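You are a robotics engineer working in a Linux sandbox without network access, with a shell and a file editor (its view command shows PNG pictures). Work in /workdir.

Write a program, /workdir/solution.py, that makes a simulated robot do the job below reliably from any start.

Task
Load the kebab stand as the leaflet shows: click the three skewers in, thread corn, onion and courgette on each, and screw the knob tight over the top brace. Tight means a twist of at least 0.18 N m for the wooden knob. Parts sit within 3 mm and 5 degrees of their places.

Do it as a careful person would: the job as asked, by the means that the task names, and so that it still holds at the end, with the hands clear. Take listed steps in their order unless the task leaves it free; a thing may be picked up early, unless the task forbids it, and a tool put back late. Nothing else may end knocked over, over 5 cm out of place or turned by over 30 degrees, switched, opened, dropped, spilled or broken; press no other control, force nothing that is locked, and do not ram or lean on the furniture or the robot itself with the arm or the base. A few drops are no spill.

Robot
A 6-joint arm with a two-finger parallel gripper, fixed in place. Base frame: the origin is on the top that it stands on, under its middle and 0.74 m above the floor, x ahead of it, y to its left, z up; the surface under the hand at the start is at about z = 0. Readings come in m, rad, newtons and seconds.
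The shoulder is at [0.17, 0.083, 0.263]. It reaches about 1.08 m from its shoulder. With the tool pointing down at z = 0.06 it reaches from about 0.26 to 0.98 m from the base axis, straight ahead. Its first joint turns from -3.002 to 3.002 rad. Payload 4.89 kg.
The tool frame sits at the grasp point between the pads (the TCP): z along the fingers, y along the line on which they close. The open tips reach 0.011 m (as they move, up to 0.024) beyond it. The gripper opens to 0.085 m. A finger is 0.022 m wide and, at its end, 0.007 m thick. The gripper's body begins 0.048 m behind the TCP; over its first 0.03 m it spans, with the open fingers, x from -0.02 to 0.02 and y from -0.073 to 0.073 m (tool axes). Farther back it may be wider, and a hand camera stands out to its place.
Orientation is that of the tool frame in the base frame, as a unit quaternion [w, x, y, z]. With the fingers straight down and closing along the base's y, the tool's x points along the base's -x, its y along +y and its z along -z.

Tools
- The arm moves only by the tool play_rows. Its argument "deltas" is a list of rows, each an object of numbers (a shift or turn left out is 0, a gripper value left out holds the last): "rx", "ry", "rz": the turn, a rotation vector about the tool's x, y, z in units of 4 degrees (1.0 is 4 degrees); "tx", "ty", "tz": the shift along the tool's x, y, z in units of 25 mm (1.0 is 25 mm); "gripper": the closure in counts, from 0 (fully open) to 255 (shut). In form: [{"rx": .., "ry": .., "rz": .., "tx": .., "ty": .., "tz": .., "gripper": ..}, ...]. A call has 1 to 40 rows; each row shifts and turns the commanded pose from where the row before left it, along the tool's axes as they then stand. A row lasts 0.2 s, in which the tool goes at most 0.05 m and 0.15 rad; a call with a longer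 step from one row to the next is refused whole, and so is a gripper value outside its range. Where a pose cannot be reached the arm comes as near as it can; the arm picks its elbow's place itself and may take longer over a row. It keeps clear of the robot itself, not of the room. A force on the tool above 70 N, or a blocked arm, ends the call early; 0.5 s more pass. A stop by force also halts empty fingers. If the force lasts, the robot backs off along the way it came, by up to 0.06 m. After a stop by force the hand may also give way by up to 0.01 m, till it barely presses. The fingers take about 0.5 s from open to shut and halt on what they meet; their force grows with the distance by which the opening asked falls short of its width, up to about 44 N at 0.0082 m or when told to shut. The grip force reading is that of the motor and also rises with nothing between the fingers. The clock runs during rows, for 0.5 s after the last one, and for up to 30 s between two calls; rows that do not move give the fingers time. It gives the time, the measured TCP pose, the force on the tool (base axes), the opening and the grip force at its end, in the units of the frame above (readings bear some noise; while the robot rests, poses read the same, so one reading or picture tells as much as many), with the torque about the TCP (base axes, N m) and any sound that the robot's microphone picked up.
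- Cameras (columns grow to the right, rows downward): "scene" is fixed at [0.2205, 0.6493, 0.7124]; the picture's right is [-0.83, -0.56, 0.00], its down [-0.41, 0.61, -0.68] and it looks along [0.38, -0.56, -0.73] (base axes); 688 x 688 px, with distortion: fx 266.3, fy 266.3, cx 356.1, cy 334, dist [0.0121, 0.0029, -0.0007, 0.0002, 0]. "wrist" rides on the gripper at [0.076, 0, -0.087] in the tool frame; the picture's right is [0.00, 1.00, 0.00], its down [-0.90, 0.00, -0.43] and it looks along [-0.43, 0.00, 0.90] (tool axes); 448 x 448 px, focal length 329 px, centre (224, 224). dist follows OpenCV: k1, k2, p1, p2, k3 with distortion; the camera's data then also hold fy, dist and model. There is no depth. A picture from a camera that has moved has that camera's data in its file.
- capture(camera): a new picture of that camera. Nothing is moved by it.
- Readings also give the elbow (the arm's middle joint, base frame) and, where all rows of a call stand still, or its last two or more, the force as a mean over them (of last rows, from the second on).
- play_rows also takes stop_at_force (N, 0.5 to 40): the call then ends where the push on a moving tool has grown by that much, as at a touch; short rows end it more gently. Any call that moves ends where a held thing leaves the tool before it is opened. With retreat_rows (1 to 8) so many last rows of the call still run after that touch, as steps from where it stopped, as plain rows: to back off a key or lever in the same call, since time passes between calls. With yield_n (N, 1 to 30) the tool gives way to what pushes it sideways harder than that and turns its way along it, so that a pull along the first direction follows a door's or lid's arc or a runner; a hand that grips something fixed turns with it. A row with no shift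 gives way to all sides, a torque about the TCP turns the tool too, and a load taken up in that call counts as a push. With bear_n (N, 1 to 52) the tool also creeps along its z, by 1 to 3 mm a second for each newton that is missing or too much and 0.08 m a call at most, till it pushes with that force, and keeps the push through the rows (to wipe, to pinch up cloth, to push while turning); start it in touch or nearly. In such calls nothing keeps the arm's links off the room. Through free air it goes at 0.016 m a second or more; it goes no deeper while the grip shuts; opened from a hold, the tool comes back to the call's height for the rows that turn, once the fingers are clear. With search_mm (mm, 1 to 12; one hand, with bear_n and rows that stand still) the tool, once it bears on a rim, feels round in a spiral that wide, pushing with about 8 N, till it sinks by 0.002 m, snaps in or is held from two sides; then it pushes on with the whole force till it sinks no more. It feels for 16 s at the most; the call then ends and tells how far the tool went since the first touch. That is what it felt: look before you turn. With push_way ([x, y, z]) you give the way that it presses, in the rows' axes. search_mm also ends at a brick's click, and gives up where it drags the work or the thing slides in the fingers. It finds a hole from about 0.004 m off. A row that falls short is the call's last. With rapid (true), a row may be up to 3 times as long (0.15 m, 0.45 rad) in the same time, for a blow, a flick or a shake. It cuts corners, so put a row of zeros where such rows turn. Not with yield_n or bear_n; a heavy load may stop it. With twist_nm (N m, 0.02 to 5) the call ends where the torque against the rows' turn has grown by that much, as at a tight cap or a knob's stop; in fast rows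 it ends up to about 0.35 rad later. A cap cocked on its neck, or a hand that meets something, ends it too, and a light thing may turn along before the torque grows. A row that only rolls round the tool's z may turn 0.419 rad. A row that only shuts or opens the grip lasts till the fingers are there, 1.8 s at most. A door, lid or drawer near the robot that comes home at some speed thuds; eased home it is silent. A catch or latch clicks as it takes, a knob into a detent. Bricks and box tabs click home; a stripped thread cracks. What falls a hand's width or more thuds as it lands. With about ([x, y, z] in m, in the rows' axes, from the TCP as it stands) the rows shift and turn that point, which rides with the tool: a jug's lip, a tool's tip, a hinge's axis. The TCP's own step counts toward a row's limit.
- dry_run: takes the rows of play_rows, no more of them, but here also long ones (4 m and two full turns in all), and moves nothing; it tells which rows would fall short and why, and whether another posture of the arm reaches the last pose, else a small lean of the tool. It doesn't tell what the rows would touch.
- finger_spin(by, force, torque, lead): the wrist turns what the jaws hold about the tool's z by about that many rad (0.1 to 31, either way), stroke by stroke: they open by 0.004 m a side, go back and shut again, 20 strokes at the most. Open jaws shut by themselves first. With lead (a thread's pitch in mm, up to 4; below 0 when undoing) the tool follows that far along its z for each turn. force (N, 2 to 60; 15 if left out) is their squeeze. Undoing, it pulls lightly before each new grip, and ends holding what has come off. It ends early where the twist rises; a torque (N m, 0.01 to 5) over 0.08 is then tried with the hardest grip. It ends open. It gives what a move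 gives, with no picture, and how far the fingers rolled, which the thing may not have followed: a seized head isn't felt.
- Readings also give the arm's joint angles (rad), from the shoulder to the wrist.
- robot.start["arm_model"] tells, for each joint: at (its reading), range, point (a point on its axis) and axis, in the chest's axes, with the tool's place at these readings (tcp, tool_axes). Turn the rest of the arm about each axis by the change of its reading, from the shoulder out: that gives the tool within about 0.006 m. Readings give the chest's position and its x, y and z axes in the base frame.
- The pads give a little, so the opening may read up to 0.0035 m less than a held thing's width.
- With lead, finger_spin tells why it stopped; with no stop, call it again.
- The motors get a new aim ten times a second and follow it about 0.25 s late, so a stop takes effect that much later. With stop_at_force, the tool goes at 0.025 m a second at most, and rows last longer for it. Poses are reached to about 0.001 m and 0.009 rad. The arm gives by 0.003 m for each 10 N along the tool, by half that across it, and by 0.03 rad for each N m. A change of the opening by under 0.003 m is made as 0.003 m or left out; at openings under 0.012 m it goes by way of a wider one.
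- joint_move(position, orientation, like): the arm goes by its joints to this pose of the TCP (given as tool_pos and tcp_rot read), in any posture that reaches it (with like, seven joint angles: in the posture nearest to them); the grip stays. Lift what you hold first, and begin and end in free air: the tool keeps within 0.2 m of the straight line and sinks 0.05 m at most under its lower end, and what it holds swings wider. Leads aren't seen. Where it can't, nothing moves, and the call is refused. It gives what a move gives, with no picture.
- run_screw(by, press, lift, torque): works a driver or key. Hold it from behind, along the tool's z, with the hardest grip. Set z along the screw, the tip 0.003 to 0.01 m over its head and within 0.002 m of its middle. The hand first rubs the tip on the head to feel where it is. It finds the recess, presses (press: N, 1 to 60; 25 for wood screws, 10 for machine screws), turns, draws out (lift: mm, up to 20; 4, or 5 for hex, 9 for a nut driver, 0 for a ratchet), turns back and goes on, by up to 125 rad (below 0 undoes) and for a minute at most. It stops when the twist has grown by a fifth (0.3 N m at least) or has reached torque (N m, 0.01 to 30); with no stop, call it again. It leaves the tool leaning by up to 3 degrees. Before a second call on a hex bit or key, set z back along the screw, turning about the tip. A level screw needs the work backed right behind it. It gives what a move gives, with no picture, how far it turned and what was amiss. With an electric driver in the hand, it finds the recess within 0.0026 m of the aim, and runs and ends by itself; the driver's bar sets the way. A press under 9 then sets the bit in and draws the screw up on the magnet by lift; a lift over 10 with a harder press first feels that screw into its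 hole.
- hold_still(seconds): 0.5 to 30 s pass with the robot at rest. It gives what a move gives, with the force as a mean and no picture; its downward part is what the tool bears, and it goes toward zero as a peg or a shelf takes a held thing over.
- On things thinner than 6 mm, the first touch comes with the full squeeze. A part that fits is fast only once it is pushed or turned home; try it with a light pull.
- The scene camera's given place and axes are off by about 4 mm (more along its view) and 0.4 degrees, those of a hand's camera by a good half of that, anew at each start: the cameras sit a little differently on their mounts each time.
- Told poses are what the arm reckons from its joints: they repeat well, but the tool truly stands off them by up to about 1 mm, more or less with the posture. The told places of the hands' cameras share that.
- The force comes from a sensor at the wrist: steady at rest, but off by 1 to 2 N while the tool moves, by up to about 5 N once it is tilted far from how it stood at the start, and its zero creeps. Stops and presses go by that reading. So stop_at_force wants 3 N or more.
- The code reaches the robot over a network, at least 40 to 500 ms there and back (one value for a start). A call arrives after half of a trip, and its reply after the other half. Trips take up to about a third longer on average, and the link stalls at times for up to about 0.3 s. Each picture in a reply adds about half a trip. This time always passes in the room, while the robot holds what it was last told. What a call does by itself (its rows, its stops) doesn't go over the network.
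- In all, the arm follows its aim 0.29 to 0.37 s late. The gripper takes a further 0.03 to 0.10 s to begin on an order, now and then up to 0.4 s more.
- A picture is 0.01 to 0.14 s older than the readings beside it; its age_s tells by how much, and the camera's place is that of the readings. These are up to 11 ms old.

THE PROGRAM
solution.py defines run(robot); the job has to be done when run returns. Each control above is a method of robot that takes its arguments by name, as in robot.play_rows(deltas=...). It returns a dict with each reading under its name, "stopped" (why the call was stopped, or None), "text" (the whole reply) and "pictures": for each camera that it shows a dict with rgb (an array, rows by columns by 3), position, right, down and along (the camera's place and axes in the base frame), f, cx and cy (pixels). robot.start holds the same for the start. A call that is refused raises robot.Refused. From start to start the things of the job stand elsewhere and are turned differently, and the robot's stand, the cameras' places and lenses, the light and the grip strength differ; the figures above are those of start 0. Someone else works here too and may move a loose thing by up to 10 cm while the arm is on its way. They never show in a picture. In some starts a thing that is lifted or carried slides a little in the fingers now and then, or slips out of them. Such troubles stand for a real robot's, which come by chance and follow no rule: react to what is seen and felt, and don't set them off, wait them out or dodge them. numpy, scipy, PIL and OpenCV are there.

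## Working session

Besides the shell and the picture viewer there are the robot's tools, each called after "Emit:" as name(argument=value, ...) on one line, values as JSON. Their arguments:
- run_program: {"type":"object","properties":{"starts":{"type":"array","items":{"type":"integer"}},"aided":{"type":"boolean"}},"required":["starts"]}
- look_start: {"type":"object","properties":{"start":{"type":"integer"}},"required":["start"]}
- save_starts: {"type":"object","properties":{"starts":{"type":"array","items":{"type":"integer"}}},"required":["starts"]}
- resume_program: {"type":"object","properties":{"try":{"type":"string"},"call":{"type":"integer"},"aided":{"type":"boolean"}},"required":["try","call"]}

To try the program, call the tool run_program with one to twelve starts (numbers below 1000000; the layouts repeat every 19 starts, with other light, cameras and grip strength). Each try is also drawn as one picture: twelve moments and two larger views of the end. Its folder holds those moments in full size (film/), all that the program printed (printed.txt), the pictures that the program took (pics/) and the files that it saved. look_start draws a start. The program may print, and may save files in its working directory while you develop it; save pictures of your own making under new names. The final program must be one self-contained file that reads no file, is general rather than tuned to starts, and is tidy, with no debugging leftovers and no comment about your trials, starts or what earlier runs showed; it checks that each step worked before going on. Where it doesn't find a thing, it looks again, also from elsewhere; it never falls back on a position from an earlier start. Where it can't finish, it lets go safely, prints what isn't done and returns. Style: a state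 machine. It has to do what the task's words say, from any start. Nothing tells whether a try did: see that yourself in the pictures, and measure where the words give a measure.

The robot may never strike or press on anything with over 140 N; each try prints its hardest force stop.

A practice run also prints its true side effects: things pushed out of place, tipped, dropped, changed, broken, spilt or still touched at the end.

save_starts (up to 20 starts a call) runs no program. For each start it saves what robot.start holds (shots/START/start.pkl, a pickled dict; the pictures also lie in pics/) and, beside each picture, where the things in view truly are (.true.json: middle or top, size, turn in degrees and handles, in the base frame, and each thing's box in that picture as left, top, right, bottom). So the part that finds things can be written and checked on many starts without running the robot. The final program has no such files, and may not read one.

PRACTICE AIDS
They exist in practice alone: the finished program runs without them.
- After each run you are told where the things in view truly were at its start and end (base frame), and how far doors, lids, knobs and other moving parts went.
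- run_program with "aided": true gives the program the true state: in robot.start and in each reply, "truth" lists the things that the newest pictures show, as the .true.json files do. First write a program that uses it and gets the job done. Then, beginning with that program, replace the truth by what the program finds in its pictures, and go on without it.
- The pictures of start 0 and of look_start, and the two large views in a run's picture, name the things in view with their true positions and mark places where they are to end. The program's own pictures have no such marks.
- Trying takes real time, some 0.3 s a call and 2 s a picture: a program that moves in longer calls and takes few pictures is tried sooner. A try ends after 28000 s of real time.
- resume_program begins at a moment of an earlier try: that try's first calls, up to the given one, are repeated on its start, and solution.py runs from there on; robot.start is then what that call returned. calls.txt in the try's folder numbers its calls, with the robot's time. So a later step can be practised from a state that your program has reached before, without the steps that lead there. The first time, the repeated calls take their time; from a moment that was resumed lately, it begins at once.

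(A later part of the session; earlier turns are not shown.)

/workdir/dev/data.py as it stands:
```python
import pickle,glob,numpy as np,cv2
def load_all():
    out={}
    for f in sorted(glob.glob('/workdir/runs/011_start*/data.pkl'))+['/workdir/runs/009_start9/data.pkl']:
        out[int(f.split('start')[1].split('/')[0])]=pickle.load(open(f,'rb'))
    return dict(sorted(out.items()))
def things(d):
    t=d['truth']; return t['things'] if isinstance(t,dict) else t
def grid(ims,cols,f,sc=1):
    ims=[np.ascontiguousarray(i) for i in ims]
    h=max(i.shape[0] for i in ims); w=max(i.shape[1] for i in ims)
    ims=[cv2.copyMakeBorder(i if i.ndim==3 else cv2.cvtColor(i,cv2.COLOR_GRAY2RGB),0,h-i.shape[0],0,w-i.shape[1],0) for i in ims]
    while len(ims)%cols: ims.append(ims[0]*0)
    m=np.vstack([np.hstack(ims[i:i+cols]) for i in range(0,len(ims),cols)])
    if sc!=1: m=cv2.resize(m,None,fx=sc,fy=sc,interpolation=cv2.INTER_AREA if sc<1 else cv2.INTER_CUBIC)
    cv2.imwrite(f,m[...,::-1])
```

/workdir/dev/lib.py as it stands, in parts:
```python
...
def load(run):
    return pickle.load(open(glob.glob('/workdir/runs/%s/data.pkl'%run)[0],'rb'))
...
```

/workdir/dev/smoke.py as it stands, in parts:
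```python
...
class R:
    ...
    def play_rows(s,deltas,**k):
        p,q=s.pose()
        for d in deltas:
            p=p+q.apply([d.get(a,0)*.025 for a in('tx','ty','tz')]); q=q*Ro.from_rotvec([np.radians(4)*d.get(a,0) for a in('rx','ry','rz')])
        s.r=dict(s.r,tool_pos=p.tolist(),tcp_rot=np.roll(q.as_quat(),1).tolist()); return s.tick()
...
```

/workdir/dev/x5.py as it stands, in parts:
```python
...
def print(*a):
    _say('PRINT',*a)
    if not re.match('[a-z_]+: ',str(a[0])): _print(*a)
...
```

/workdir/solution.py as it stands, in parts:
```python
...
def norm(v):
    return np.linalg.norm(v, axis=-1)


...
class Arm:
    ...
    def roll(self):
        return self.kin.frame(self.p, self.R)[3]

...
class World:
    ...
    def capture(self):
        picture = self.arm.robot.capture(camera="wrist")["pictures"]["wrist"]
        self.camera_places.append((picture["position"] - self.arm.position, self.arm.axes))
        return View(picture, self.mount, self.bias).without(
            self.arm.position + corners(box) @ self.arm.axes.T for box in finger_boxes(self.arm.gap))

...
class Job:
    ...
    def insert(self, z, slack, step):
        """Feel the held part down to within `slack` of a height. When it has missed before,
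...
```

View /workdir/dev/v.png

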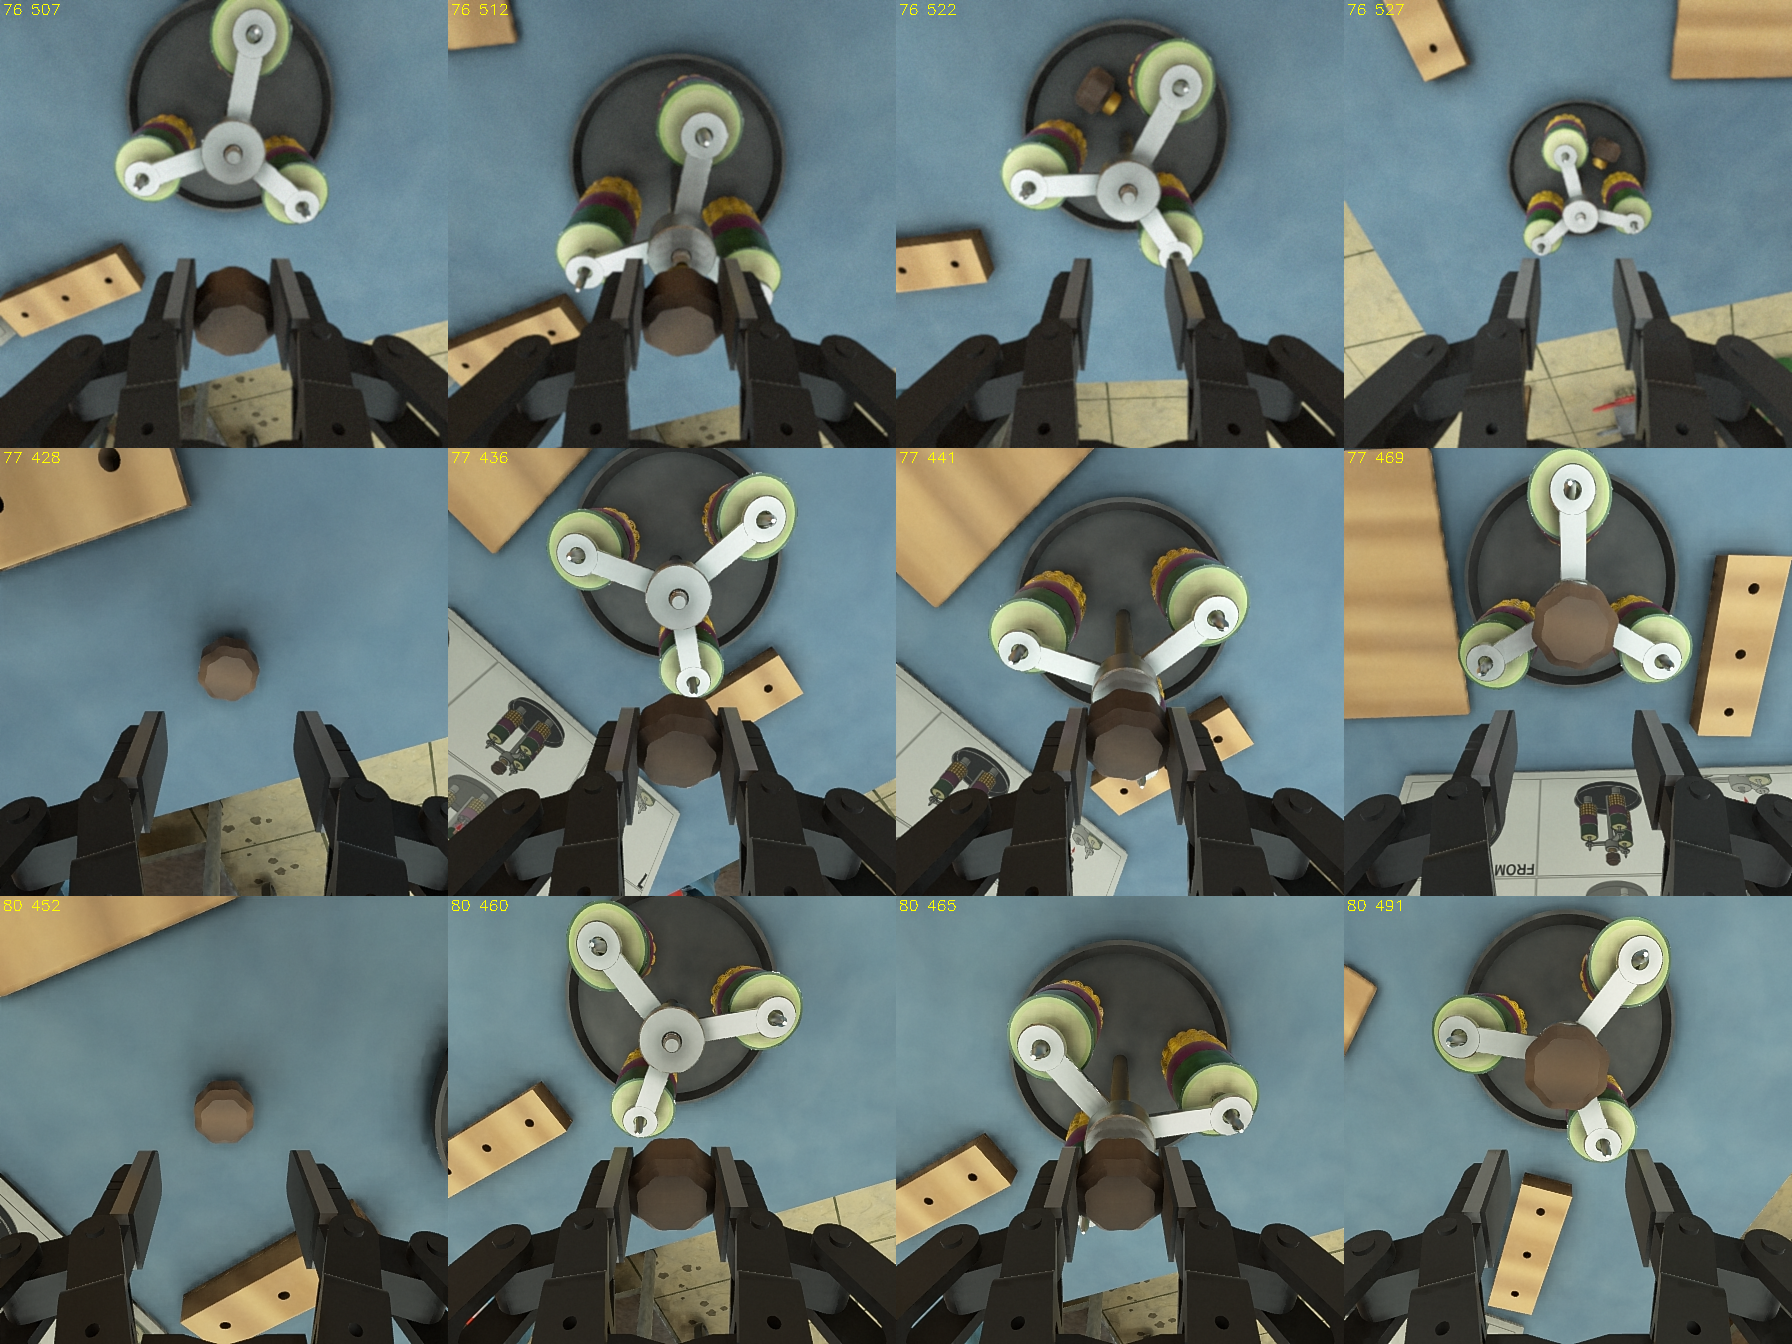

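```bash
cd /workdir && cat > dev/probe.py <<'E'
import numpy as np
from scipy.spatial.transform import Rotation
def run(robot):
    s=robot.start
    r=robot.capture(camera="wrist")
    r2=robot.hold_still(seconds=0.5)
    p=np.array(r2['tool_pos']); R=Rotation.from_quat(np.roll(r2['tcp_rot'],-1)).as_matrix()
    print('tcp',p,'gap',r2['finger_gap'],r2['finger_force'],'x',R[:,0].round(3),'z',R[:,2].round(3), 'F',r2['ft_force'])
    for t in r['truth']:
        if t['name'] in('wooden knob','kebab stand'):
            print(t['name'],t['centre'],'tilt',t['tilt'],'in tool',((np.array(t['centre'])-p)@R*1e3).round(1))
E
cp dev/probe.py solution.py
```

```text
(no output)
```

Emit:
resume_program(try="047_start76", call=454, aided=true)

```text
start 76: the program ran to its end; ended at 578 s after 2 calls; force stops 0; side effects: none; picture: runs/048_start76/film.png
truly, at the start (base frame, m): kebab stand middle [0.763, -0.137, 0.078], turned 0.0 degrees; corn wheel middle [0.411, -0.257, 0.023], turned -6.0 degrees; corn wheel middle [0.499, -0.251, 0.023], turned 140.0 degrees; corn wheel middle [0.612, -0.043, 0.015], turned 173.0 degrees; onion slice middle [0.441, -0.074, 0.012], turned 137.0 degrees; onion slice middle [0.476, -0.4, 0.02], turned 154.0 degrees; onion slice middle [0.494, -0.323, 0.02], turned -97.0 degrees; courgette slice middle [0.713, -0.369, 0.014], turned 21.0 degrees; courgette slice middle [0.794, -0.277, 0.014], turned 70.0 degrees; courgette slice middle [0.397, -0.381, 0.022], turned 5.0 degrees; top brace middle [0.932, -0.201, 0.009], turned -174.0 degrees; steel skewer middle [0.875, -0.311, 0.078], turned -175.0 degrees; steel skewer middle [0.879, -0.366, 0.078], turned -175.0 degrees; steel skewer middle [0.884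, -0.421, 0.078], turned -175.0 degrees; wooden knob middle [0.948, -0.331, 0.016], turned 147.0 degrees; chorizo sausage middle [0.268, -0.175, 0.02], turned -85.0 degrees
truly, at the end (base frame, m): kebab stand middle [0.763, -0.137, 0.078], turned 0.0 degrees; corn wheel middle [0.717, -0.11, 0.049], turned 9.0 degrees; corn wheel middle [0.763, -0.19, 0.049], turned -90.0 degrees; corn wheel middle [0.809, -0.11, 0.049], turned 28.0 degrees; onion slice middle [0.81, -0.11, 0.076], turned -6.0 degrees; onion slice middle [0.763, -0.191, 0.076], turned -84.0 degrees; onion slice middle [0.717, -0.11, 0.076], turned -94.0 degrees; courgette slice middle [0.809, -0.111, 0.102], turned -99.0 degrees; courgette slice middle [0.717, -0.11, 0.102], turned 60.0 degrees; courgette slice middle [0.763, -0.19, 0.102], turned 145.0 degrees; top brace middle [0.775, -0.13, 0.139], turned 120.0 degrees; wooden knob middle [0.724, 0.069, 0.016], turned 147.0 degrees; vegetable board middle [0.501, -0.296, 0.004], turned 166.0 degrees
tcp [0.7235 0.0685 0.0986] gap 0.0504 0.1 x [-0.985 -0.171  0.002] z [-0.002 -0.    -1.   ] F [0.4, 0.8, 0.3]
kebab stand [0.763, -0.137, 0.078] tilt 0 in tool [  -3.7 -209.2   20.6]
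wooden knob [0.724, 0.069, 0.016] tilt 0 in tool [-0.7  0.4 82.6]
```

Emit:
resume_program(try="047_start76", call=458, aided=true)

```text
start 76: the program ran to its end; ended at 583 s after 2 calls; force stops 0; side effects: kb knob is still touched; picture: runs/049_start76/film.png
truly, at the start (base frame, m): kebab stand middle [0.763, -0.137, 0.078], turned 0.0 degrees; corn wheel middle [0.411, -0.257, 0.023], turned -6.0 degrees; corn wheel middle [0.499, -0.251, 0.023], turned 140.0 degrees; corn wheel middle [0.612, -0.043, 0.015], turned 173.0 degrees; onion slice middle [0.441, -0.074, 0.012], turned 137.0 degrees; onion slice middle [0.476, -0.4, 0.02], turned 154.0 degrees; onion slice middle [0.494, -0.323, 0.02], turned -97.0 degrees; courgette slice middle [0.713, -0.369, 0.014], turned 21.0 degrees; courgette slice middle [0.794, -0.277, 0.014], turned 70.0 degrees; courgette slice middle [0.397, -0.381, 0.022], turned 5.0 degrees; top brace middle [0.932, -0.201, 0.009], turned -174.0 degrees; steel skewer middle [0.875, -0.311, 0.078], turned -175.0 degrees; steel skewer middle [0.879, -0.366, 0.078], turned -175.0 degrees; steel skewer middle [0.884, -0.421, 0.078], turned -175.0 degrees; wooden knob middle [0.948, -0.331, 0.016], turned 147.0 degrees; chorizo sausage middle [0.268, -0.175, 0.02], turned -85.0 degrees
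truly, at the end (base frame, m): kebab stand middle [0.763, -0.137, 0.078], turned 0.0 degrees; corn wheel middle [0.717, -0.11, 0.049], turned 9.0 degrees; corn wheel middle [0.763, -0.19, 0.049], turned -90.0 degrees; corn wheel middle [0.809, -0.11, 0.049], turned 28.0 degrees; onion slice middle [0.81, -0.11, 0.076], turned -6.0 degrees; onion slice middle [0.763, -0.191, 0.076], turned -84.0 degrees; onion slice middle [0.717, -0.11, 0.076], turned -94.0 degrees; courgette slice middle [0.809, -0.111, 0.102], turned -99.0 degrees; courgette slice middle [0.717, -0.11, 0.102], turned 60.0 degrees; courgette slice middle [0.763, -0.19, 0.102], turned 145.0 degrees; top brace middle [0.775, -0.13, 0.139], turned 120.0 degrees; wooden knob middle [0.724, 0.069, 0.016], turned 147.0 degrees; vegetable board middle [0.501, -0.296, 0.004], turned 166.0 degrees
tcp [0.7232 0.0685 0.033 ] gap 0.032 20.1 x [-0.985 -0.171  0.002] z [-0.002 -0.    -1.   ] F [0.6, 0.1, -0.2]
kebab stand [0.763, -0.137, 0.078] tilt 0 in tool [  -3.9 -209.3  -45. ]
wooden knob [0.724, 0.069, 0.016] tilt 0 in tool [-0.9  0.4 17. ]
```

Emit:
resume_program(try="047_start76", call=466, aided=true)

```text
start 76: the program ran to its end; ended at 592 s after 2 calls; force stops 0; side effects: kb knob is still touched; picture: runs/050_start76/film.png
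truly, at the start (base frame, m): kebab stand middle [0.763, -0.137, 0.078], turned 0.0 degrees; corn wheel middle [0.411, -0.257, 0.023], turned -6.0 degrees; corn wheel middle [0.499, -0.251, 0.023], turned 140.0 degrees; corn wheel middle [0.612, -0.043, 0.015], turned 173.0 degrees; onion slice middle [0.441, -0.074, 0.012], turned 137.0 degrees; onion slice middle [0.476, -0.4, 0.02], turned 154.0 degrees; onion slice middle [0.494, -0.323, 0.02], turned -97.0 degrees; courgette slice middle [0.713, -0.369, 0.014], turned 21.0 degrees; courgette slice middle [0.794, -0.277, 0.014], turned 70.0 degrees; courgette slice middle [0.397, -0.381, 0.022], turned 5.0 degrees; top brace middle [0.932, -0.201, 0.009], turned -174.0 degrees; steel skewer middle [0.875, -0.311, 0.078], turned -175.0 degrees; steel skewer middle [0.879, -0.366, 0.078], turned -175.0 degrees; steel skewer middle [0.884, -0.421, 0.078], turned -175.0 degrees; wooden knob middle [0.948, -0.331, 0.016], turned 147.0 degrees; chorizo sausage middle [0.268, -0.175, 0.02], turned -85.0 degrees
truly, at the end (base frame, m): kebab stand middle [0.763, -0.137, 0.078], turned 0.0 degrees; corn wheel middle [0.717, -0.11, 0.049], turned 9.0 degrees; corn wheel middle [0.763, -0.19, 0.049], turned -90.0 degrees; corn wheel middle [0.809, -0.11, 0.049], turned 28.0 degrees; onion slice middle [0.81, -0.11, 0.076], turned -6.0 degrees; onion slice middle [0.763, -0.191, 0.076], turned -84.0 degrees; onion slice middle [0.717, -0.11, 0.076], turned -94.0 degrees; courgette slice middle [0.809, -0.111, 0.102], turned -99.0 degrees; courgette slice middle [0.717, -0.11, 0.102], turned 60.0 degrees; courgette slice middle [0.763, -0.19, 0.102], turned 145.0 degrees; top brace middle [0.775, -0.13, 0.139],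 turned 120.0 degrees; steel skewer middle [0.718, -0.11, 0.08], turned 170.0 degrees; steel skewer middle [0.763, -0.19, 0.08], turned -54.0 degrees; wooden knob middle [0.77, -0.14, 0.171], turned 126.0 degrees; skewer block middle [0.879, -0.366, 0.012], turned -175.0 degrees; vegetable board middle [0.501, -0.296, 0.004], turned 166.0 degrees
tcp [ 0.7622 -0.1374  0.1881] gap 0.0311 19.1 x [-0.94   0.341  0.002] z [-0.002  0.002 -1.   ] F [0.5, -0.2, -0.6]
kebab stand [0.763, -0.137, 0.078] tilt 0 in tool [ -0.9   0.5 110.1]
wooden knob [0.77, -0.14, 0.171] tilt 2 in tool [-8.3  0.2 17.1]
```

```bash
cd /workdir && cp dev/final_046.py solution.py && cat dev/lib.py && cat > /tmp/sl.py <<'E'
import glob,pickle,sys,re,numpy as np
sys.path.insert(0,'/workdir/dev')
rows=[];n=0
for f in sorted(glob.glob('/workdir/runs/0[2-4]*_start*/data.pkl')):
    try: D=pickle.load(open(f,'rb'))
    except Exception as e: continue
    for i,d in enumerate(D['log']):
        if not d.get('held') or not d.get('truth'): continue
        name,o,A=d['held']; nm={'skewer':'steel skewer','knob':'wooden knob'}.get(name,name)
        depth={'skewer':-0.091,'corn wheel':0.030,'onion slice':0.024,'courgette slice':0.027,'top brace':0.018,'knob':0.031}[name]
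        c=o+A@np.array([0,0,-depth/2])
        T=[t for t in d['truth'] if t['name']==nm]
        if not T: continue
        if name=='top brace':
            # hub from middle and turn
            t=T[0]; a=np.radians(t['turn'] if 'turn' in t else t.get('yaw',0))
            hub=np.array(t['centre'])+0.0134*np.array([np.sin(a),-np.cos(a),0])
            q=(hub-d['p'])@d['R']
            ax=d['R']@A; dy=(np.degrees(a-np.arctan2(ax[1,0],ax[0,0]))+30+60)%120-60
        else:
            q=min(((np.array(t['centre'])-d['p'])@d['R'] for t in T),key=lambda q:np.linalg.norm(q-c)); dy=0
            t=min(T,key=lambda t:np.linalg.norm((np.array(t['centre'])-d['p'])@d['R']-c))
        e=(q-c)*1e3
        if d['tag']=='carry': n+=1
        if np.linalg.norm(e)<40 and (abs(e[0])>2.2 or abs(e[2])>2.5) and d['tag']=='carry': rows.append((f.split('/')[3],i,name,e.round(1),round(dy),t['tilt'],round(np.degrees(np.arccos(-d['R'][2,2]))),round(np.degrees(np.arccos(min(1,-A[2,2]))))))
print(n,len(rows))
for r in rows: print(*r)
E
python3 - <<'E'
import pickle,glob
D=pickle.load(open(sorted(glob.glob('/workdir/runs/045_start*/data.pkl'))[0],'rb'))
print([t for d in D['log'] for t in d['truth'] or [] if t['name']=='top brace'][-1])
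E
python3 /tmp/sl.py 2>&1 | cut -c1-120 | head -120
```

```text
import sys,glob; sys.path.insert(0,'/workdir/dev')
from data import *
exec(''.join(open(f).read() for f in sorted(glob.glob('/workdir/src/[a-z]_*.py'))))
np.set_printoptions(precision=4,suppress=True,linewidth=200)
def mkview(d,mount=np.zeros(6)):
    v=View(d['pic'],mount,d.get('bias',np.zeros(3)))
    return v.without(d['p']+corners(b)@d['R'].T for b in finger_boxes(d['gap']))
def _say(*a): pass
View.footprint=lambda s,z:s.slide(s.origin+s.axes@[0,-0.1,1],z*UP)
def show(v,c,half,cell,mark=None):
    ch=Chart(c,half,cell); col,ok=v.sample(ch.points); im=np.clip(col*115*(0.6+0.4*ok[...,None]),0,255).astype(np.uint8)
    return im
def load(run):
    return pickle.load(open(glob.glob('/workdir/runs/%s/data.pkl'%run)[0],'rb'))
def lview(d): return mkview(d,d['mount'])
def lab(im,t,sc=1): return cv2.putText(np.ascontiguousarray(cv2.resize(im,None,fx=sc,fy=sc)),t,(2,14),0,0.5,(255,255,0))
{'name': 'top brace', 'centre': [0.625, -0.269, 0.138], 'size': [0.113, 0.099, 0.018], 'yaw': 179.0, 'tilt': 0, 'foot_top_z': [0.129, 0.147]}
/tmp/sl.py:25: RuntimeWarning: invalid value encountered in arccos
  if np.linalg.norm(e)<40 and (abs(e[0])>2.2 or abs(e[2])>2.5) and d['tag']=='carry': rows.append((f.split('/')[3],i,nam
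Traceback (most recent call last):
  File "/tmp/sl.py", line 25, in <module>
    if np.linalg.norm(e)<40 and (abs(e[0])>2.2 or abs(e[2])>2.5) and d['tag']=='carry': rows.append((f.split('/')[3],i,n
                                                                                                                        
ValueError: cannot convert float NaN to integer
```

```bash
cd /workdir && sed -i 's/np.arccos(-d\[.R.\]\[2,2\])/np.arccos(min(1,-d["R"][2,2]))/; s/dy=(np.degrees(a-np.arctan2(ax\[1,0\],ax\[0,0\]))+30+60)%120-60/dy=(np.degrees(a-np.arctan2(ax[1,0],ax[0,0]))-30+60)%120-60/' /tmp/sl.py && python3 /tmp/sl.py 2>&1 | cut -c1-120 | head -150
```

```text
1013 224
023_start0 23 skewer [-0.3  0.8 -3.3] 0 18 0 18
023_start0 75 top brace [ 7.3 25.   0.1] -60 0 0 0
023_start1 75 top brace [-22.5 -15.8   0.9] 60 6 0 6
023_start2 48 onion slice [-1.   0.7  2.8] 0 18 0 18
023_start2 63 courgette slice [ 1.3 -0.4  3.7] 0 0 0 0
023_start2 73 top brace [-8.9 25.2  1. ] 58 0 0 0
023_start3 34 corn wheel [0.2 0.3 5.7] 0 0 0 0
023_start3 77 top brace [-3.  25.9 -0. ] 60 0 0 0
024_start10 79 top brace [-19.6  17.9   0.1] 60 0 0 0
024_start4 21 skewer [-0.4 -0.   6.6] 0 0 0 0
024_start4 46 corn wheel [-1.1 -0.6  5. ] 0 1 0 0
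024_start4 81 top brace [-6.6 25.3 -0.5] -60 0 0 0
024_start5 75 top brace [-26.9  -4.2   0.4] 60 0 0 0
024_start6 71 top brace [23.7 11.5  0.1] 60 0 0 0
024_start7 71 top brace [-12.1  24.8   0.6] 59 0 0 0
024_start8 40 corn wheel [-1.2  0.2  2.5] 0 30 0 30
027_start28 77 top brace [-19.9 -16.9  -0. ] -60 0 0 0
027_start32 74 top brace [-11.6 -24.   -1.2] 60 0 0 0
027_start34 78 top brace [11.9 23.3 -0.1] -60 0 0 0
027_start35 75 top brace [26.2  3.3 -0.2] 60 0 0 0
028_start31 16 skewer [-0.6  0.1 34.2] 0 0 0 0
028_start31 69 top brace [25.3  8.   0.2] -52 0 0 0
028_start31 70 top brace [25.1  8.1  5.5] -52 1 0 0
028_start31 73 top brace [ 3.5 26.3 -0. ] 58 0 0 0
028_start31 74 top brace [ 3.9 26.2 -1. ] 57 7 0 0
031_start12 105 courgette slice [ 0.1 -0.2  4.4] 0 0 0 0
031_start12 115 top brace [25.5  8.9 -0.5] 60 0 0 0
031_start14 55 corn wheel [-2.3 -0.4  4.2] 0 0 0 0
031_start14 119 top brace [-25.9   7.2  -0. ] -59 0 0 0
031_start2 110 top brace [-8.2 25.3 -0.1] -60 0 0 0
033_start38 22 skewer [-1.2  0.5 -2.7] 0 12 0 12
033_start38 72 top brace [ 7.7 26.1  0. ] 60 0 0 0
033_start39 72 top brace [-21.8 -15.8   0.8] 60 6 0 6
033_start40 63 courgette slice [ 0.4 -0.6  4.5] 0 1 0 0
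033_start40 73 top brace [-8.7 25.4  0.1] -59 0 0 0
033_start41 28 corn wheel [ 1.1 -0.4  3.1] 0 1 0 0
033_start41 83 top brace [-4.2 26.5  0. ] 60 0 0 0
033_start42 37 skewer [-4.1 -0.1  5.1] 0 33 0 0
033_start42 38 skewer [-4.6  0.2  5.2] 0 33 0 0
033_start42 39 skewer [-5.3 -0.3  5.1] 0 33 0 0
033_start42 40 skewer [-4.4  0.   5.1] 0 33 0 0
033_start42 41 skewer [-4.3 -0.1  4.7] 0 33 0 0
033_start42 42 skewer [-4.7 -0.1  5. ] 0 34 0 0
033_start42 43 skewer [-5.1 -0.3  4.9] 0 34 0 0
033_start42 44 skewer [-4.6  0.2  4.9] 0 34 0 0
033_start42 45 skewer [-4.5  0.2  5.2] 0 34 0 0
033_start42 46 skewer [-4.4  0.6  5.6] 0 34 0 0
033_start42 47 skewer [-5.  -0.1  4.9] 0 34 0 0
033_start42 48 skewer [-4.6  0.4  5.2] 0 34 0 0
033_start42 49 skewer [-4.6  0.3  4.8] 0 34 0 0
033_start42 50 skewer [-4.8 -0.2  5.3] 0 34 0 0
033_start42 51 skewer [-5.1  0.1  5.6] 0 34 0 0
033_start42 52 skewer [-4.3 -0.2  5.3] 0 34 0 0
033_start42 53 skewer [-4.4 -0.3  4.9] 0 34 0 0
033_start42 54 skewer [-4.9  0.6  5.7] 0 34 0 0
033_start42 55 skewer [-4.6 -0.6  5. ] 0 34 0 0
033_start42 56 skewer [-4.6 -0.6  5. ] 0 34 0 0
033_start42 57 skewer [-4.6 -0.6  5.8] 0 34 0 0
033_start42 58 skewer [-4.9 -0.3  5.8] 0 34 0 0
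033_start42 59 skewer [-5.2  0.2  5.7] 0 34 0 0
033_start42 60 skewer [-4.8  0.2  6. ] 0 34 0 0
033_start42 61 skewer [-4.8  0.1  5.6] 0 34 0 0
033_start42 62 skewer [-4.7 -0.1  6. ] 0 34 0 0
033_start42 63 skewer [-5.5 -0.2  6. ] 0 34 0 0
033_start42 64 skewer [-4.6  0.4  5.7] 0 34 0 0
033_start42 65 skewer [-4.6  0.3  6.2] 0 34 0 0
033_start42 66 skewer [-5.1 -0.4  6.3] 0 34 0 0
033_start42 67 skewer [-5.2 -0.1  6.4] 0 34 0 0
033_start42 68 skewer [-4.1 -0.3  5.7] 0 34 0 0
033_start42 69 skewer [-4.5 -0.1  5.8] 0 34 0 0
033_start42 70 skewer [-4.5  0.5  6.1] 0 34 0 0
033_start42 71 skewer [-4.4 -0.4  6.1] 0 34 0 0
033_start42 72 skewer [-4.3  0.4  6.7] 0 34 0 0
033_start42 73 skewer [-4.3  0.3  6. ] 0 34 0 0
033_start42 74 skewer [-4.8 -0.2  6.1] 0 34 0 0
033_start42 75 skewer [-4.8 -0.1  6.8] 0 34 0 0
033_start42 76 skewer [-4.1 -0.4  6.3] 0 34 0 0
033_start42 77 skewer [-4.4  0.5  6.9] 0 34 0 0
033_start42 78 skewer [-5.2 -0.   6.3] 0 34 0 0
033_start42 79 skewer [-4.4 -0.4  6.6] 0 34 0 0
033_start42 80 skewer [-4.4  0.4  6.9] 0 34 0 0
033_start42 81 skewer [-3.9  0.5  7. ] 0 34 0 0
033_start42 82 skewer [-4.4  0.5  7. ] 0 34 0 0
033_start42 83 skewer [-4.4 -0.   6.7] 0 34 0 0
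033_start42 84 skewer [-4.2 -0.2  6.6] 0 34 0 0
033_start42 85 skewer [-4.2 -0.2  6.9] 0 34 0 0
033_start42 86 skewer [-4.3  0.4  6.8] 0 34 0 0
033_start42 87 skewer [-4.1 -0.7  7.1] 0 34 0 0
033_start42 88 skewer [-4.6 -0.7  6.9] 0 34 0 0
033_start42 89 skewer [-4.7  0.4  7.2] 0 34 0 0
033_start42 90 skewer [-4.6 -0.1  7. ] 0 34 0 0
033_start42 91 skewer [-4.5 -0.5  7.7] 0 34 0 0
033_start42 92 skewer [-4.5  0.1  7.9] 0 34 0 0
033_start42 93 skewer [-4.5  0.   7.2] 0 34 0 0
033_start42 94 skewer [-4.2  0.5  7.8] 0 34 0 0
033_start42 95 skewer [-4.1 -0.2  8. ] 0 33 0 0
033_start42 96 skewer [-4.5  0.4  7.4] 0 33 0 0
033_start42 97 skewer [-4.2  0.3  7.5] 0 33 0 0
033_start42 98 skewer [-3.7 -0.1  7.7] 0 33 0 0
033_start42 99 skewer [-4.  -0.5  7.6] 0 33 0 0
033_start42 100 skewer [-4.1  0.5  8.2] 0 33 0 0
033_start42 101 skewer [-4.   0.4  8.7] 0 33 0 0
033_start42 102 skewer [-3.8  0.2  8.1] 0 33 0 0
033_start42 103 skewer [-4.3 -0.4  9.1] 0 33 0 0
033_start42 104 skewer [-4.3  0.5  9.2] 0 33 0 0
033_start42 105 skewer [-4.3  0.3  8.9] 0 33 0 0
033_start42 106 skewer [-4.   0.6  8.3] 0 33 0 0
033_start42 107 skewer [-3.9  0.   8.8] 0 33 0 0
033_start42 108 skewer [-3.6  0.7  9. ] 0 33 0 0
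033_start42 109 skewer [-3.8  0.5  9.7] 0 33 0 0
033_start42 110 skewer [-3.6 -0.1  9.8] 0 33 0 0
033_start42 111 skewer [-4.2 -0.5  9.4] 0 33 0 0
033_start42 112 skewer [-3.1 -0.3 10.3] 0 33 0 0
033_start42 113 skewer [-3.1 -0.3  9.9] 0 33 0 0
033_start42 114 skewer [-3.9  0.1  9.7] 0 33 0 0
033_start42 115 skewer [-3.1 -0.2 10.8] 0 33 0 0
033_start42 116 skewer [-3.6 -0.2 10.8] 0 33 0 0
033_start42 117 skewer [-3.5  0.1 10.4] 0 33 0 0
033_start42 118 skewer [-3.8  0.1 11. ] 0 32 0 0
033_start42 119 skewer [-3.8 -1.1 11.3] 0 32 0 0
033_start42 120 skewer [-3.5  0.6 11.5] 0 32 0 0
033_start42 121 skewer [-3.4  0.5 11.9] 0 32 0 0
033_start42 122 skewer [-3.7 -0.2 12.4] 0 32 0 0
033_start42 123 skewer [-3.8 -0.1 12.5] 0 32 0 0
033_start42 124 skewer [-2.9  0.1 12.9] 0 32 0 0
033_start43 72 top brace [-26.4  -4.4   0.1] 60 0 0 0
033_start44 12 skewer [-0.8  0.8 34.7] 0 0 0 0
033_start44 14 skewer [ 1.1  0.6 -4.3] 0 33 0 0
033_start44 15 skewer [ 0.5  0.3 -4.4] 0 36 0 0
033_start44 16 skewer [ 2.4  0.5 -4.3] 0 36 0 0
033_start44 17 skewer [ 1.   1.3 -4.2] 0 36 0 0
033_start44 18 skewer [ 1.4  1.2 -4.3] 0 36 0 0
033_start44 19 skewer [ 0.4  0.2 -3.4] 0 36 0 0
033_start44 20 skewer [ 2.   0.2 -2.7] 0 36 0 0
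033_start44 21 skewer [ 1.5  1.4 -3. ] 0 36 0 0
033_start44 22 skewer [ 1.4  1.4 -3. ] 0 36 0 0
033_start44 24 skewer [ 2.2  0.9 -2.7] 0 36 0 0
033_start44 52 skewer [2.3 0.8 0.3] 0 34 0 0
033_start44 81 skewer [0.9 0.8 2.5] 0 33 0 0
033_start44 82 skewer [0.9 0.9 3.1] 0 33 0 0
033_start44 83 skewer [0.2 0.5 2.7] 0 33 0 0
033_start44 84 skewer [0.8 0.5 3.4] 0 33 0 0
033_start44 85 skewer [-0.   0.3  2.9] 0 33 0 0
033_start44 86 skewer [-0.   0.4  2.9] 0 33 0 0
033_start44 87 skewer [-0.5  0.6  2.8] 0 32 0 0
033_start44 88 skewer [0.5 0.5 3.1] 0 33 0 0
033_start44 89 skewer [0.2 1.2 3.6] 0 33 0 0
033_start44 90 skewer [0.4 1.2 3.5] 0 33 0 0
033_start44 91 skewer [-0.   0.4  4.1] 0 32 0 0
```

```bash
cd /workdir && sed -i 's/+0.0134\*np.array/-0.0134*np.array/; s/-30+60)%120-60/+30+60)%120-60/' /tmp/sl.py && sed -i "s/        if not d.get('held') or not d.get('truth'): continue/        if not d.get('held') or not d.get('truth') or (D['log'][i-1].get('held') and D['log'][i-2].get('held') and D['log'][i-3].get('held')): continue/" /tmp/sl.py && python3 /tmp/sl.py 2>&1 | cut -c1-120 | head -80
```

```text
773 34
023_start0 23 skewer [-0.3  0.8 -3.3] 0 18 0 18
023_start2 48 onion slice [-1.   0.7  2.8] 0 18 0 18
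023_start2 63 courgette slice [ 1.3 -0.4  3.7] 0 0 0 0
023_start3 34 corn wheel [0.2 0.3 5.7] 0 0 0 0
024_start4 21 skewer [-0.4 -0.   6.6] 0 0 0 0
024_start4 46 corn wheel [-1.1 -0.6  5. ] 0 1 0 0
024_start8 40 corn wheel [-1.2  0.2  2.5] 0 30 0 30
028_start31 16 skewer [-0.6  0.1 34.2] 0 0 0 0
028_start31 70 top brace [-0.4  0.1  5.5] 8 1 0 0
031_start12 105 courgette slice [ 0.1 -0.2  4.4] 0 0 0 0
031_start14 55 corn wheel [-2.3 -0.4  4.2] 0 0 0 0
033_start38 22 skewer [-1.2  0.5 -2.7] 0 12 0 12
033_start40 63 courgette slice [ 0.4 -0.6  4.5] 0 1 0 0
033_start41 28 corn wheel [ 1.1 -0.4  3.1] 0 1 0 0
033_start42 37 skewer [-4.1 -0.1  5.1] 0 33 0 0
033_start42 38 skewer [-4.6  0.2  5.2] 0 33 0 0
033_start42 39 skewer [-5.3 -0.3  5.1] 0 33 0 0
033_start44 12 skewer [-0.8  0.8 34.7] 0 0 0 0
033_start44 14 skewer [ 1.1  0.6 -4.3] 0 33 0 0
034_start49 12 skewer [-0.4  0.3 24.1] 0 0 0 0
034_start50 15 skewer [ 0.3 -0.3 14.4] 0 0 0 0
034_start51 13 skewer [ 0.5  0.1 32.7] 0 0 0 0
034_start51 14 skewer [-0.2  0.5 32.7] 0 1 0 0
034_start51 55 onion slice [-1.1 -0.   3. ] 0 8 0 12
034_start51 79 top brace [-0.7  0.5 -8.9] 8 0 0 0
034_start52 10 skewer [-0.7 -0.3  3.3] 0 0 0 0
034_start52 11 skewer [-0.9 -0.3  9.4] 0 0 0 0
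044_start228 26 corn wheel [-0.3  0.1  3.9] 0 0 0 0
044_start58 32 corn wheel [1.  0.3 9.7] 0 0 0 0
045_start258 88 top brace [-0.1  0.8  3.6] -2 0 0 0
045_start271 41 onion slice [0.3 0.4 5.8] 0 0 0 0
045_start272 16 skewer [-0.2 -0.1 36.5] 0 0 0 0
045_start304 23 skewer [ 0.3  0.4 -3.9] 0 12 0 12
045_start316 13 skewer [-1.2  0.4 25.3] 0 0 0 0
```

```bash
cd /workdir && cat > dev/probe2.py <<'E'
import numpy as np
from scipy.spatial.transform import Rotation
def run(robot):
    def show(tag,r2):
        r=robot.capture(camera="wrist")
        p=np.array(r2['tool_pos']); R=Rotation.from_quat(np.roll(r2['tcp_rot'],-1)).as_matrix()
        for t in r['truth']:
            if t['name']=='wooden knob':
                print(tag,'t',round(r2['t'],1),'gap',r2['finger_gap'],r2['finger_force'],'tilt',t['tilt'],'yaw',t['yaw'],'in tool',((np.array(t['centre'])-p)@R*1e3).round(1),r2['stopped'])
    show('now',robot.start)
    show('rest',robot.hold_still(seconds=2))
    for k in range(3):
        show('up',robot.play_rows(deltas=[{'tz':-1.5}]))
    for k in range(3):
        show('side',robot.play_rows(deltas=[{'ty':1.5*(-1)**k}]*3))
    show('rest',robot.hold_still(seconds=5))
E
cp dev/probe2.py solution.py
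```

```text
(no output)
```

Emit:
resume_program(try="047_start76", call=459, aided=true)

```text
start 76: the program ran to its end; ended at 602 s after 17 calls; force stops 0; side effects: kb knob is still touched; picture: runs/051_start76/film.png
truly, at the start (base frame, m): kebab stand middle [0.763, -0.137, 0.078], turned 0.0 degrees; corn wheel middle [0.411, -0.257, 0.023], turned -6.0 degrees; corn wheel middle [0.499, -0.251, 0.023], turned 140.0 degrees; corn wheel middle [0.612, -0.043, 0.015], turned 173.0 degrees; onion slice middle [0.441, -0.074, 0.012], turned 137.0 degrees; onion slice middle [0.476, -0.4, 0.02], turned 154.0 degrees; onion slice middle [0.494, -0.323, 0.02], turned -97.0 degrees; courgette slice middle [0.713, -0.369, 0.014], turned 21.0 degrees; courgette slice middle [0.794, -0.277, 0.014], turned 70.0 degrees; courgette slice middle [0.397, -0.381, 0.022], turned 5.0 degrees; top brace middle [0.932, -0.201, 0.009], turned -174.0 degrees; steel skewer middle [0.875, -0.311, 0.078], turned -175.0 degrees; steel skewer middle [0.879, -0.366, 0.078], turned -175.0 degrees; steel skewer middle [0.884, -0.421, 0.078], turned -175.0 degrees; wooden knob middle [0.948, -0.331, 0.016], turned 147.0 degrees; chorizo sausage middle [0.268, -0.175, 0.02], turned -85.0 degrees
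truly, at the end (base frame, m): kebab stand middle [0.763, -0.137, 0.078], turned 0.0 degrees; corn wheel middle [0.717, -0.11, 0.049], turned 9.0 degrees; corn wheel middle [0.763, -0.19, 0.049], turned -90.0 degrees; corn wheel middle [0.809, -0.11, 0.049], turned 28.0 degrees; onion slice middle [0.81, -0.11, 0.076], turned -6.0 degrees; onion slice middle [0.763, -0.191, 0.076], turned -84.0 degrees; onion slice middle [0.717, -0.11, 0.076], turned -94.0 degrees; courgette slice middle [0.809, -0.111, 0.102], turned -99.0 degrees; courgette slice middle [0.717, -0.11, 0.102], turned 60.0 degrees; courgette slice middle [0.763, -0.19, 0.102], turned 145.0 degrees; top brace middle [0.775, -0.13, 0.139], turned 120.0 degrees; wooden knob middle [0.705, 0.179, 0.168], turned 152.0 degrees
now t 583.4 gap 0.032 19.8 tilt 0 yaw 147.0 in tool [-0.9  0.4 18. ] None
rest t 586.1 gap 0.032 20.0 tilt 0 yaw 147.0 in tool [-1.   0.2 17.8] None
up t 587.1 gap 0.032 20.9 tilt 0 yaw 147.0 in tool [-1.2  0.3 17.4] None
up t 588.1 gap 0.0317 19.4 tilt 0 yaw 152.0 in tool [-0.9 -0.1 17.1] None
up t 589.0 gap 0.0317 19.9 tilt 0 yaw 152.0 in tool [-0.7  0.1 17.4] None
side t 591.3 gap 0.0317 19.9 tilt 0 yaw 152.0 in tool [-0.4 -0.1 17. ] None
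side t 593.5 gap 0.0317 20.0 tilt 0 yaw 152.0 in tool [-0.8  0.7 17.3] None
side t 595.7 gap 0.0317 19.8 tilt 0 yaw 152.0 in tool [-1.1  0.2 18. ] None
rest t 601.4 gap 0.0317 20.5 tilt 0 yaw 152.0 in tool [-1.1  0.  17.7] None
```

```bash
cd /workdir && grep -n -B3 "finger_spin" runs/047_start77/calls.txt | head; grep -A14 "^SCREW_ON" runs/045_start272/log.txt | cut -c1-220 | head -24; grep -h "knob rise" runs/04[45]*/log.txt | cut -c1-18 | tr '\n' ' '; cat > dev/probe3.py <<'E'
import numpy as np
from scipy.spatial.transform import Rotation
def run(robot):
    def show(tag,r2,pic=False):
        p=np.array(r2['tool_pos']); R=Rotation.from_quat(np.roll(r2['tcp_rot'],-1)).as_matrix()
        x=''
        if pic:
            t=[t for t in robot.capture(camera="wrist")['truth'] if t['name']=='wooden knob'][0]
            x=(t['centre'],t['tilt'],t['yaw'])
        print(tag,'z',p[2],'gap',r2['finger_gap'],'F',r2.get('mean force',r2['ft_force']),'T',r2['ft_torque'][2],'j',round(r2['joint angles'][6],2),r2['stopped'],r2.get('heard') or '',x)
    def pull():
        show('  pull',robot.play_rows(deltas=[{'tz':-0.004/0.025},{},{},{}]),True)
        show('  back',robot.play_rows(deltas=[{'tz':0.004/0.025},{},{},{}]))
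    show('now',robot.hold_still(seconds=0.5),True)
    pull()
    for k in range(4):
        show('turn',robot.play_rows(deltas=[{'rz':15/4}]*2+[{}]*3),True)
        pull()
E
cp dev/probe3.py solution.py
```

```text
392-392 635.8 s joint_move
393-393 637.8 s play_rows
394-394 638.1 s capture
395:395 707.4 s finger_spin
396:396 776.2 s finger_spin
397:397 798.2 s finger_spin
SCREW_ON cpu=40 ('knob', [0.0802, 0.6736, 0.031], np.float64(0.0))
  #461 play_ n=7 {'stop_at_force': 5} t=781 p=[0.3276, 0.6798, 0.1874] F=[0.7, -0.1, 1.9] T=[-0.04, 0.11, 0.02] gap=0.0321/25  stopped in row 7: FORCE
knob rise 0.006299523744010799
  #462 pic 83 HELD wooden knob d=[0.4, 0.2, 0.2] dtilt=-0
confirm [0.66 0.53 0.   0.77] [0.0002 0.     0.    ]
  #463 finge n=0 {'by': 24, 'force': 20, 'torque': 0.07, 'lead': 1.25} t=851 p=[0.3276, 0.6798, 0.1844] F=[0.8, -0.1, 1.5] T=[0.02, 0.13, -0.01] gap=0.0473/0  
     > fingers rolled: 18.5
     > strokes: 7
  #464 finge n=0 {'by': 24, 'force': 20, 'torque': 0.07, 'lead': 1.25} t=917 p=[0.3275, 0.6801, 0.1813] F=[0.9, -0.3, 0.5] T=[0.02, 0.14, 0.0] gap=0.0473/0  
     > fingers rolled: 15.708
     > strokes: 6
  #465 finge n=0 {'by': 24, 'force': 20, 'torque': 0.07, 'lead': 1.25} t=940 p=[0.3276, 0.68, 0.1812] F=[1.0, 0.4, 1.4] T=[-0.06, 0.14, -0.01] gap=0.0473/0  the twist at the wrist rose to the torque asked for
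     > fingers rolled: 0.14
     > strokes: 2
TIGHTEN cpu=41 ('knob', [0.0802, 0.6736, 0.031], np.float64(0.0))
knob rise 0.006200 knob rise 0.006300 knob rise 0.006499 knob rise 0.006499 knob rise 0.006298 knob rise 0.006400 knob rise 0.005800 knob rise 0.005999 knob rise 0.006398 knob rise 0.008600 knob rise 0.006000 knob rise 0.006198 knob rise 0.006499 knob rise 0.006000 knob rise 0.006299 knob rise 0.005900 knob rise 0.006099 knob rise 0.006500 knob rise 0.006100 
```

Emit:
resume_program(try="047_start77", call=394, aided=true)

```text
start 77: the program ran to its end; ended at 672 s after 25 calls; force stops 0; side effects: kb knob is still touched; picture: runs/052_start77/film.png
truly, at the start (base frame, m): kebab stand middle [0.665, -0.276, 0.078], turned 180.0 degrees; corn wheel middle [0.45, -0.36, 0.023], turned 45.0 degrees; corn wheel middle [0.393, -0.018, 0.015], turned 108.0 degrees; corn wheel middle [0.433, -0.459, 0.015], turned -114.0 degrees; onion slice middle [0.53, -0.228, 0.02], turned 162.0 degrees; onion slice middle [0.585, -0.07, 0.012], turned -67.0 degrees; onion slice middle [0.349, -0.359, 0.02], turned -162.0 degrees; courgette slice middle [0.521, 0.008, 0.014], turned -142.0 degrees; courgette slice middle [0.867, -0.153, 0.014], turned 59.0 degrees; courgette slice middle [0.665, -0.081, 0.014], turned -24.0 degrees; top brace middle [0.93, -0.364, 0.009], turned 4.0 degrees; steel skewer middle [0.811, -0.28, 0.078], turned 177.0 degrees; steel skewer middle [0.808, -0.335, 0.078], turned 177.0 degrees; steel skewer middle [0.805, -0.39, 0.078], turned 177.0 degrees; wooden knob middle [0.919, -0.267, 0.016], turned -121.0 degrees; vegetable board middle [0.453, -0.28, 0.004], turned -180.0 degrees
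truly, at the end (base frame, m): kebab stand middle [0.665, -0.276, 0.078], turned 180.0 degrees; corn wheel middle [0.711, -0.303, 0.049], turned -122.0 degrees; corn wheel middle [0.666, -0.222, 0.049], turned 18.0 degrees; corn wheel middle [0.619, -0.302, 0.049], turned -39.0 degrees; onion slice middle [0.619, -0.302, 0.076], turned -140.0 degrees; onion slice middle [0.665, -0.222, 0.076], turned -149.0 degrees; onion slice middle [0.711, -0.302, 0.076], turned 52.0 degrees; courgette slice middle [0.665, -0.222, 0.102], turned 126.0 degrees; courgette slice middle [0.712, -0.302, 0.102], turned -128.0 degrees; courgette slice middle [0.619, -0.303, 0.102], turned 23.0 degrees; top brace middle [0.677, -0.282, 0.138], turned 60.0 degrees; steel skewer middle [0.665, -0.223, 0.08], turned 106.0 degrees; steel skewer middle [0.711, -0.302, 0.08], turned 26.0 degrees; steel skewer middle [0.619, -0.302, 0.08], turned -97.0 degrees; wooden knob middle [0.665, -0.276, 0.17], turned 99.0 degrees; skewer block middle [0.808, -0.335, 0.012], turned 177.0 degrees
now z 0.1923 gap 0.0312 F [0.52, 1.25, 0.47] T -0.01 j 0.06 None  ([0.665, -0.276, 0.17], 0, -141.0)
  pull z 0.1961 gap 0.0312 F [0.65, 0.44, -1.94] T 0.0 j 0.06 None  ([0.665, -0.276, 0.174], 0, -141.0)
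  back z 0.1923 gap 0.0312 F [0.63, 0.81, 1.05] T 0.01 j 0.06 None  
turn z 0.1923 gap 0.0312 F [0.46, 0.91, 0.25] T 0.0 j 0.58 None  ([0.665, -0.276, 0.17], 0, -171.0)
  pull z 0.1962 gap 0.0312 F [0.57, 0.72, -0.52] T -0.02 j 0.58 None  ([0.665, -0.276, 0.174], 0, -171.0)
  back z 0.1922 gap 0.0312 F [-0.28, 0.86, 0.77] T 0.0 j 0.58 None  
turn z 0.1921 gap 0.0312 F [0.14, 1.37, -0.27] T -0.01 j 1.1 None  ([0.665, -0.276, 0.17], 0, 159.0)
  pull z 0.1921 gap 0.0312 F [1.55, 0.53, -10.58] T -0.01 j 1.1 None  ([0.665, -0.276, 0.17], 0, 159.0)
  back z 0.1921 gap 0.0312 F [-0.76, 2.16, -2.25] T -0.01 j 1.1 None  
turn z 0.192 gap 0.0312 F [0.11, 1.05, 0.3] T 0.01 j 1.62 None  ([0.665, -0.276, 0.17], 0, 130.0)
  pull z 0.192 gap 0.0312 F [1.35, 0.1, -10.14] T 0.01 j 1.62 None  ([0.665, -0.276, 0.17], 0, 130.0)
  back z 0.192 gap 0.0312 F [-0.97, 1.69, -1.64] T 0.01 j 1.62 None  
turn z 0.1919 gap 0.0312 F [0.95, 1.59, 0.21] T 0.01 j 2.15 None  ([0.665, -0.276, 0.17], 0, 99.0)
  pull z 0.1919 gap 0.0312 F [2.27, 0.68, -10.15] T 0.0 j 2.15 None  ([0.665, -0.276, 0.17], 0, 99.0)
  back z 0.1919 gap 0.0312 F [-0.02, 2.28, -1.9] T 0.0 j 2.15 None
```

Emit:
resume_program(try="047_start76", call=466, aided=true)

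```text
start 76: the program ran to its end; ended at 615 s after 25 calls; force stops 0; side effects: kb knob is still touched; picture: runs/053_start76/film.png
truly, at the start (base frame, m): kebab stand middle [0.763, -0.137, 0.078], turned 0.0 degrees; corn wheel middle [0.411, -0.257, 0.023], turned -6.0 degrees; corn wheel middle [0.499, -0.251, 0.023], turned 140.0 degrees; corn wheel middle [0.612, -0.043, 0.015], turned 173.0 degrees; onion slice middle [0.441, -0.074, 0.012], turned 137.0 degrees; onion slice middle [0.476, -0.4, 0.02], turned 154.0 degrees; onion slice middle [0.494, -0.323, 0.02], turned -97.0 degrees; courgette slice middle [0.713, -0.369, 0.014], turned 21.0 degrees; courgette slice middle [0.794, -0.277, 0.014], turned 70.0 degrees; courgette slice middle [0.397, -0.381, 0.022], turned 5.0 degrees; top brace middle [0.932, -0.201, 0.009], turned -174.0 degrees; steel skewer middle [0.875, -0.311, 0.078], turned -175.0 degrees; steel skewer middle [0.879, -0.366, 0.078], turned -175.0 degrees; steel skewer middle [0.884, -0.421, 0.078], turned -175.0 degrees; wooden knob middle [0.948, -0.331, 0.016], turned 147.0 degrees; chorizo sausage middle [0.268, -0.175, 0.02], turned -85.0 degrees
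truly, at the end (base frame, m): kebab stand middle [0.763, -0.137, 0.078], turned 0.0 degrees; corn wheel middle [0.717, -0.11, 0.049], turned 9.0 degrees; corn wheel middle [0.763, -0.19, 0.049], turned -90.0 degrees; corn wheel middle [0.809, -0.111, 0.049], turned 28.0 degrees; onion slice middle [0.81, -0.11, 0.076], turned -6.0 degrees; onion slice middle [0.763, -0.191, 0.076], turned -84.0 degrees; onion slice middle [0.717, -0.11, 0.076], turned -94.0 degrees; courgette slice middle [0.809, -0.111, 0.102], turned -99.0 degrees; courgette slice middle [0.717, -0.11, 0.102], turned 60.0 degrees; courgette slice middle [0.763, -0.19, 0.102], turned 145.0 degrees; top brace middle [0.775, -0.13, 0.139], turned 120.0 degrees; steel skewer middle [0.718, -0.11, 0.08], turned 170.0 degrees; steel skewer middle [0.809, -0.11, 0.08], turned 75.0 degrees; wooden knob middle [0.756, -0.142, 0.171], turned 6.0 degrees; skewer block middle [0.879, -0.366, 0.012], turned -175.0 degrees; vegetable board middle [0.501, -0.296, 0.004], turned 166.0 degrees
now z 0.1881 gap 0.0311 F [0.6, -0.31, -0.57] T 0.01 j -0.04 None  ([0.77, -0.14, 0.171], 2, 126.0)
  pull z 0.1918 gap 0.0311 F [0.51, 0.09, -0.47] T -0.01 j -0.04 None  ([0.77, -0.14, 0.175], 2, 126.0)
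  back z 0.1878 gap 0.0311 F [0.2, -0.06, 0.52] T 0.01 j -0.04 None  
turn z 0.1878 gap 0.0311 F [0.34, 0.08, 0.26] T 0.01 j 0.48 None  ([0.767, -0.143, 0.171], 2, 96.0)
  pull z 0.1917 gap 0.0311 F [0.02, 0.01, -0.68] T -0.01 j 0.48 None  ([0.767, -0.143, 0.175], 2, 96.0)
  back z 0.1883 gap 0.0311 F [0.62, 0.32, -0.47] T 0.0 j 0.48 None  
turn z 0.188 gap 0.0311 F [0.63, -0.07, -0.06] T 0.01 j 1.01 None  ([0.764, -0.145, 0.171], 2, 66.0)
  pull z 0.1918 gap 0.0311 F [0.24, 0.57, -0.7] T -0.01 j 1.01 None  ([0.764, -0.145, 0.175], 2, 66.0)
  back z 0.1877 gap 0.0311 F [0.15, 0.18, -0.47] T 0.0 j 1.01 None  
turn z 0.1877 gap 0.0311 F [0.62, 0.45, -0.04] T 0.01 j 1.54 None  ([0.759, -0.144, 0.171], 2, 36.0)
  pull z 0.1917 gap 0.0311 F [-0.31, 0.51, -0.74] T -0.01 j 1.54 None  ([0.759, -0.144, 0.175], 2, 36.0)
  back z 0.1887 gap 0.0311 F [0.1, 0.22, -0.61] T 0.01 j 1.54 None  
turn z 0.1883 gap 0.0311 F [0.36, 0.58, 0.1] T 0.0 j 2.06 None  ([0.756, -0.142, 0.171], 2, 6.0)
  pull z 0.1919 gap 0.0311 F [0.24, 0.43, 0.28] T 0.0 j 2.06 None  ([0.756, -0.142, 0.175], 2, 6.0)
  back z 0.1879 gap 0.0311 F [0.22, 0.56, -0.03] T 0.01 j 2.06 None
```

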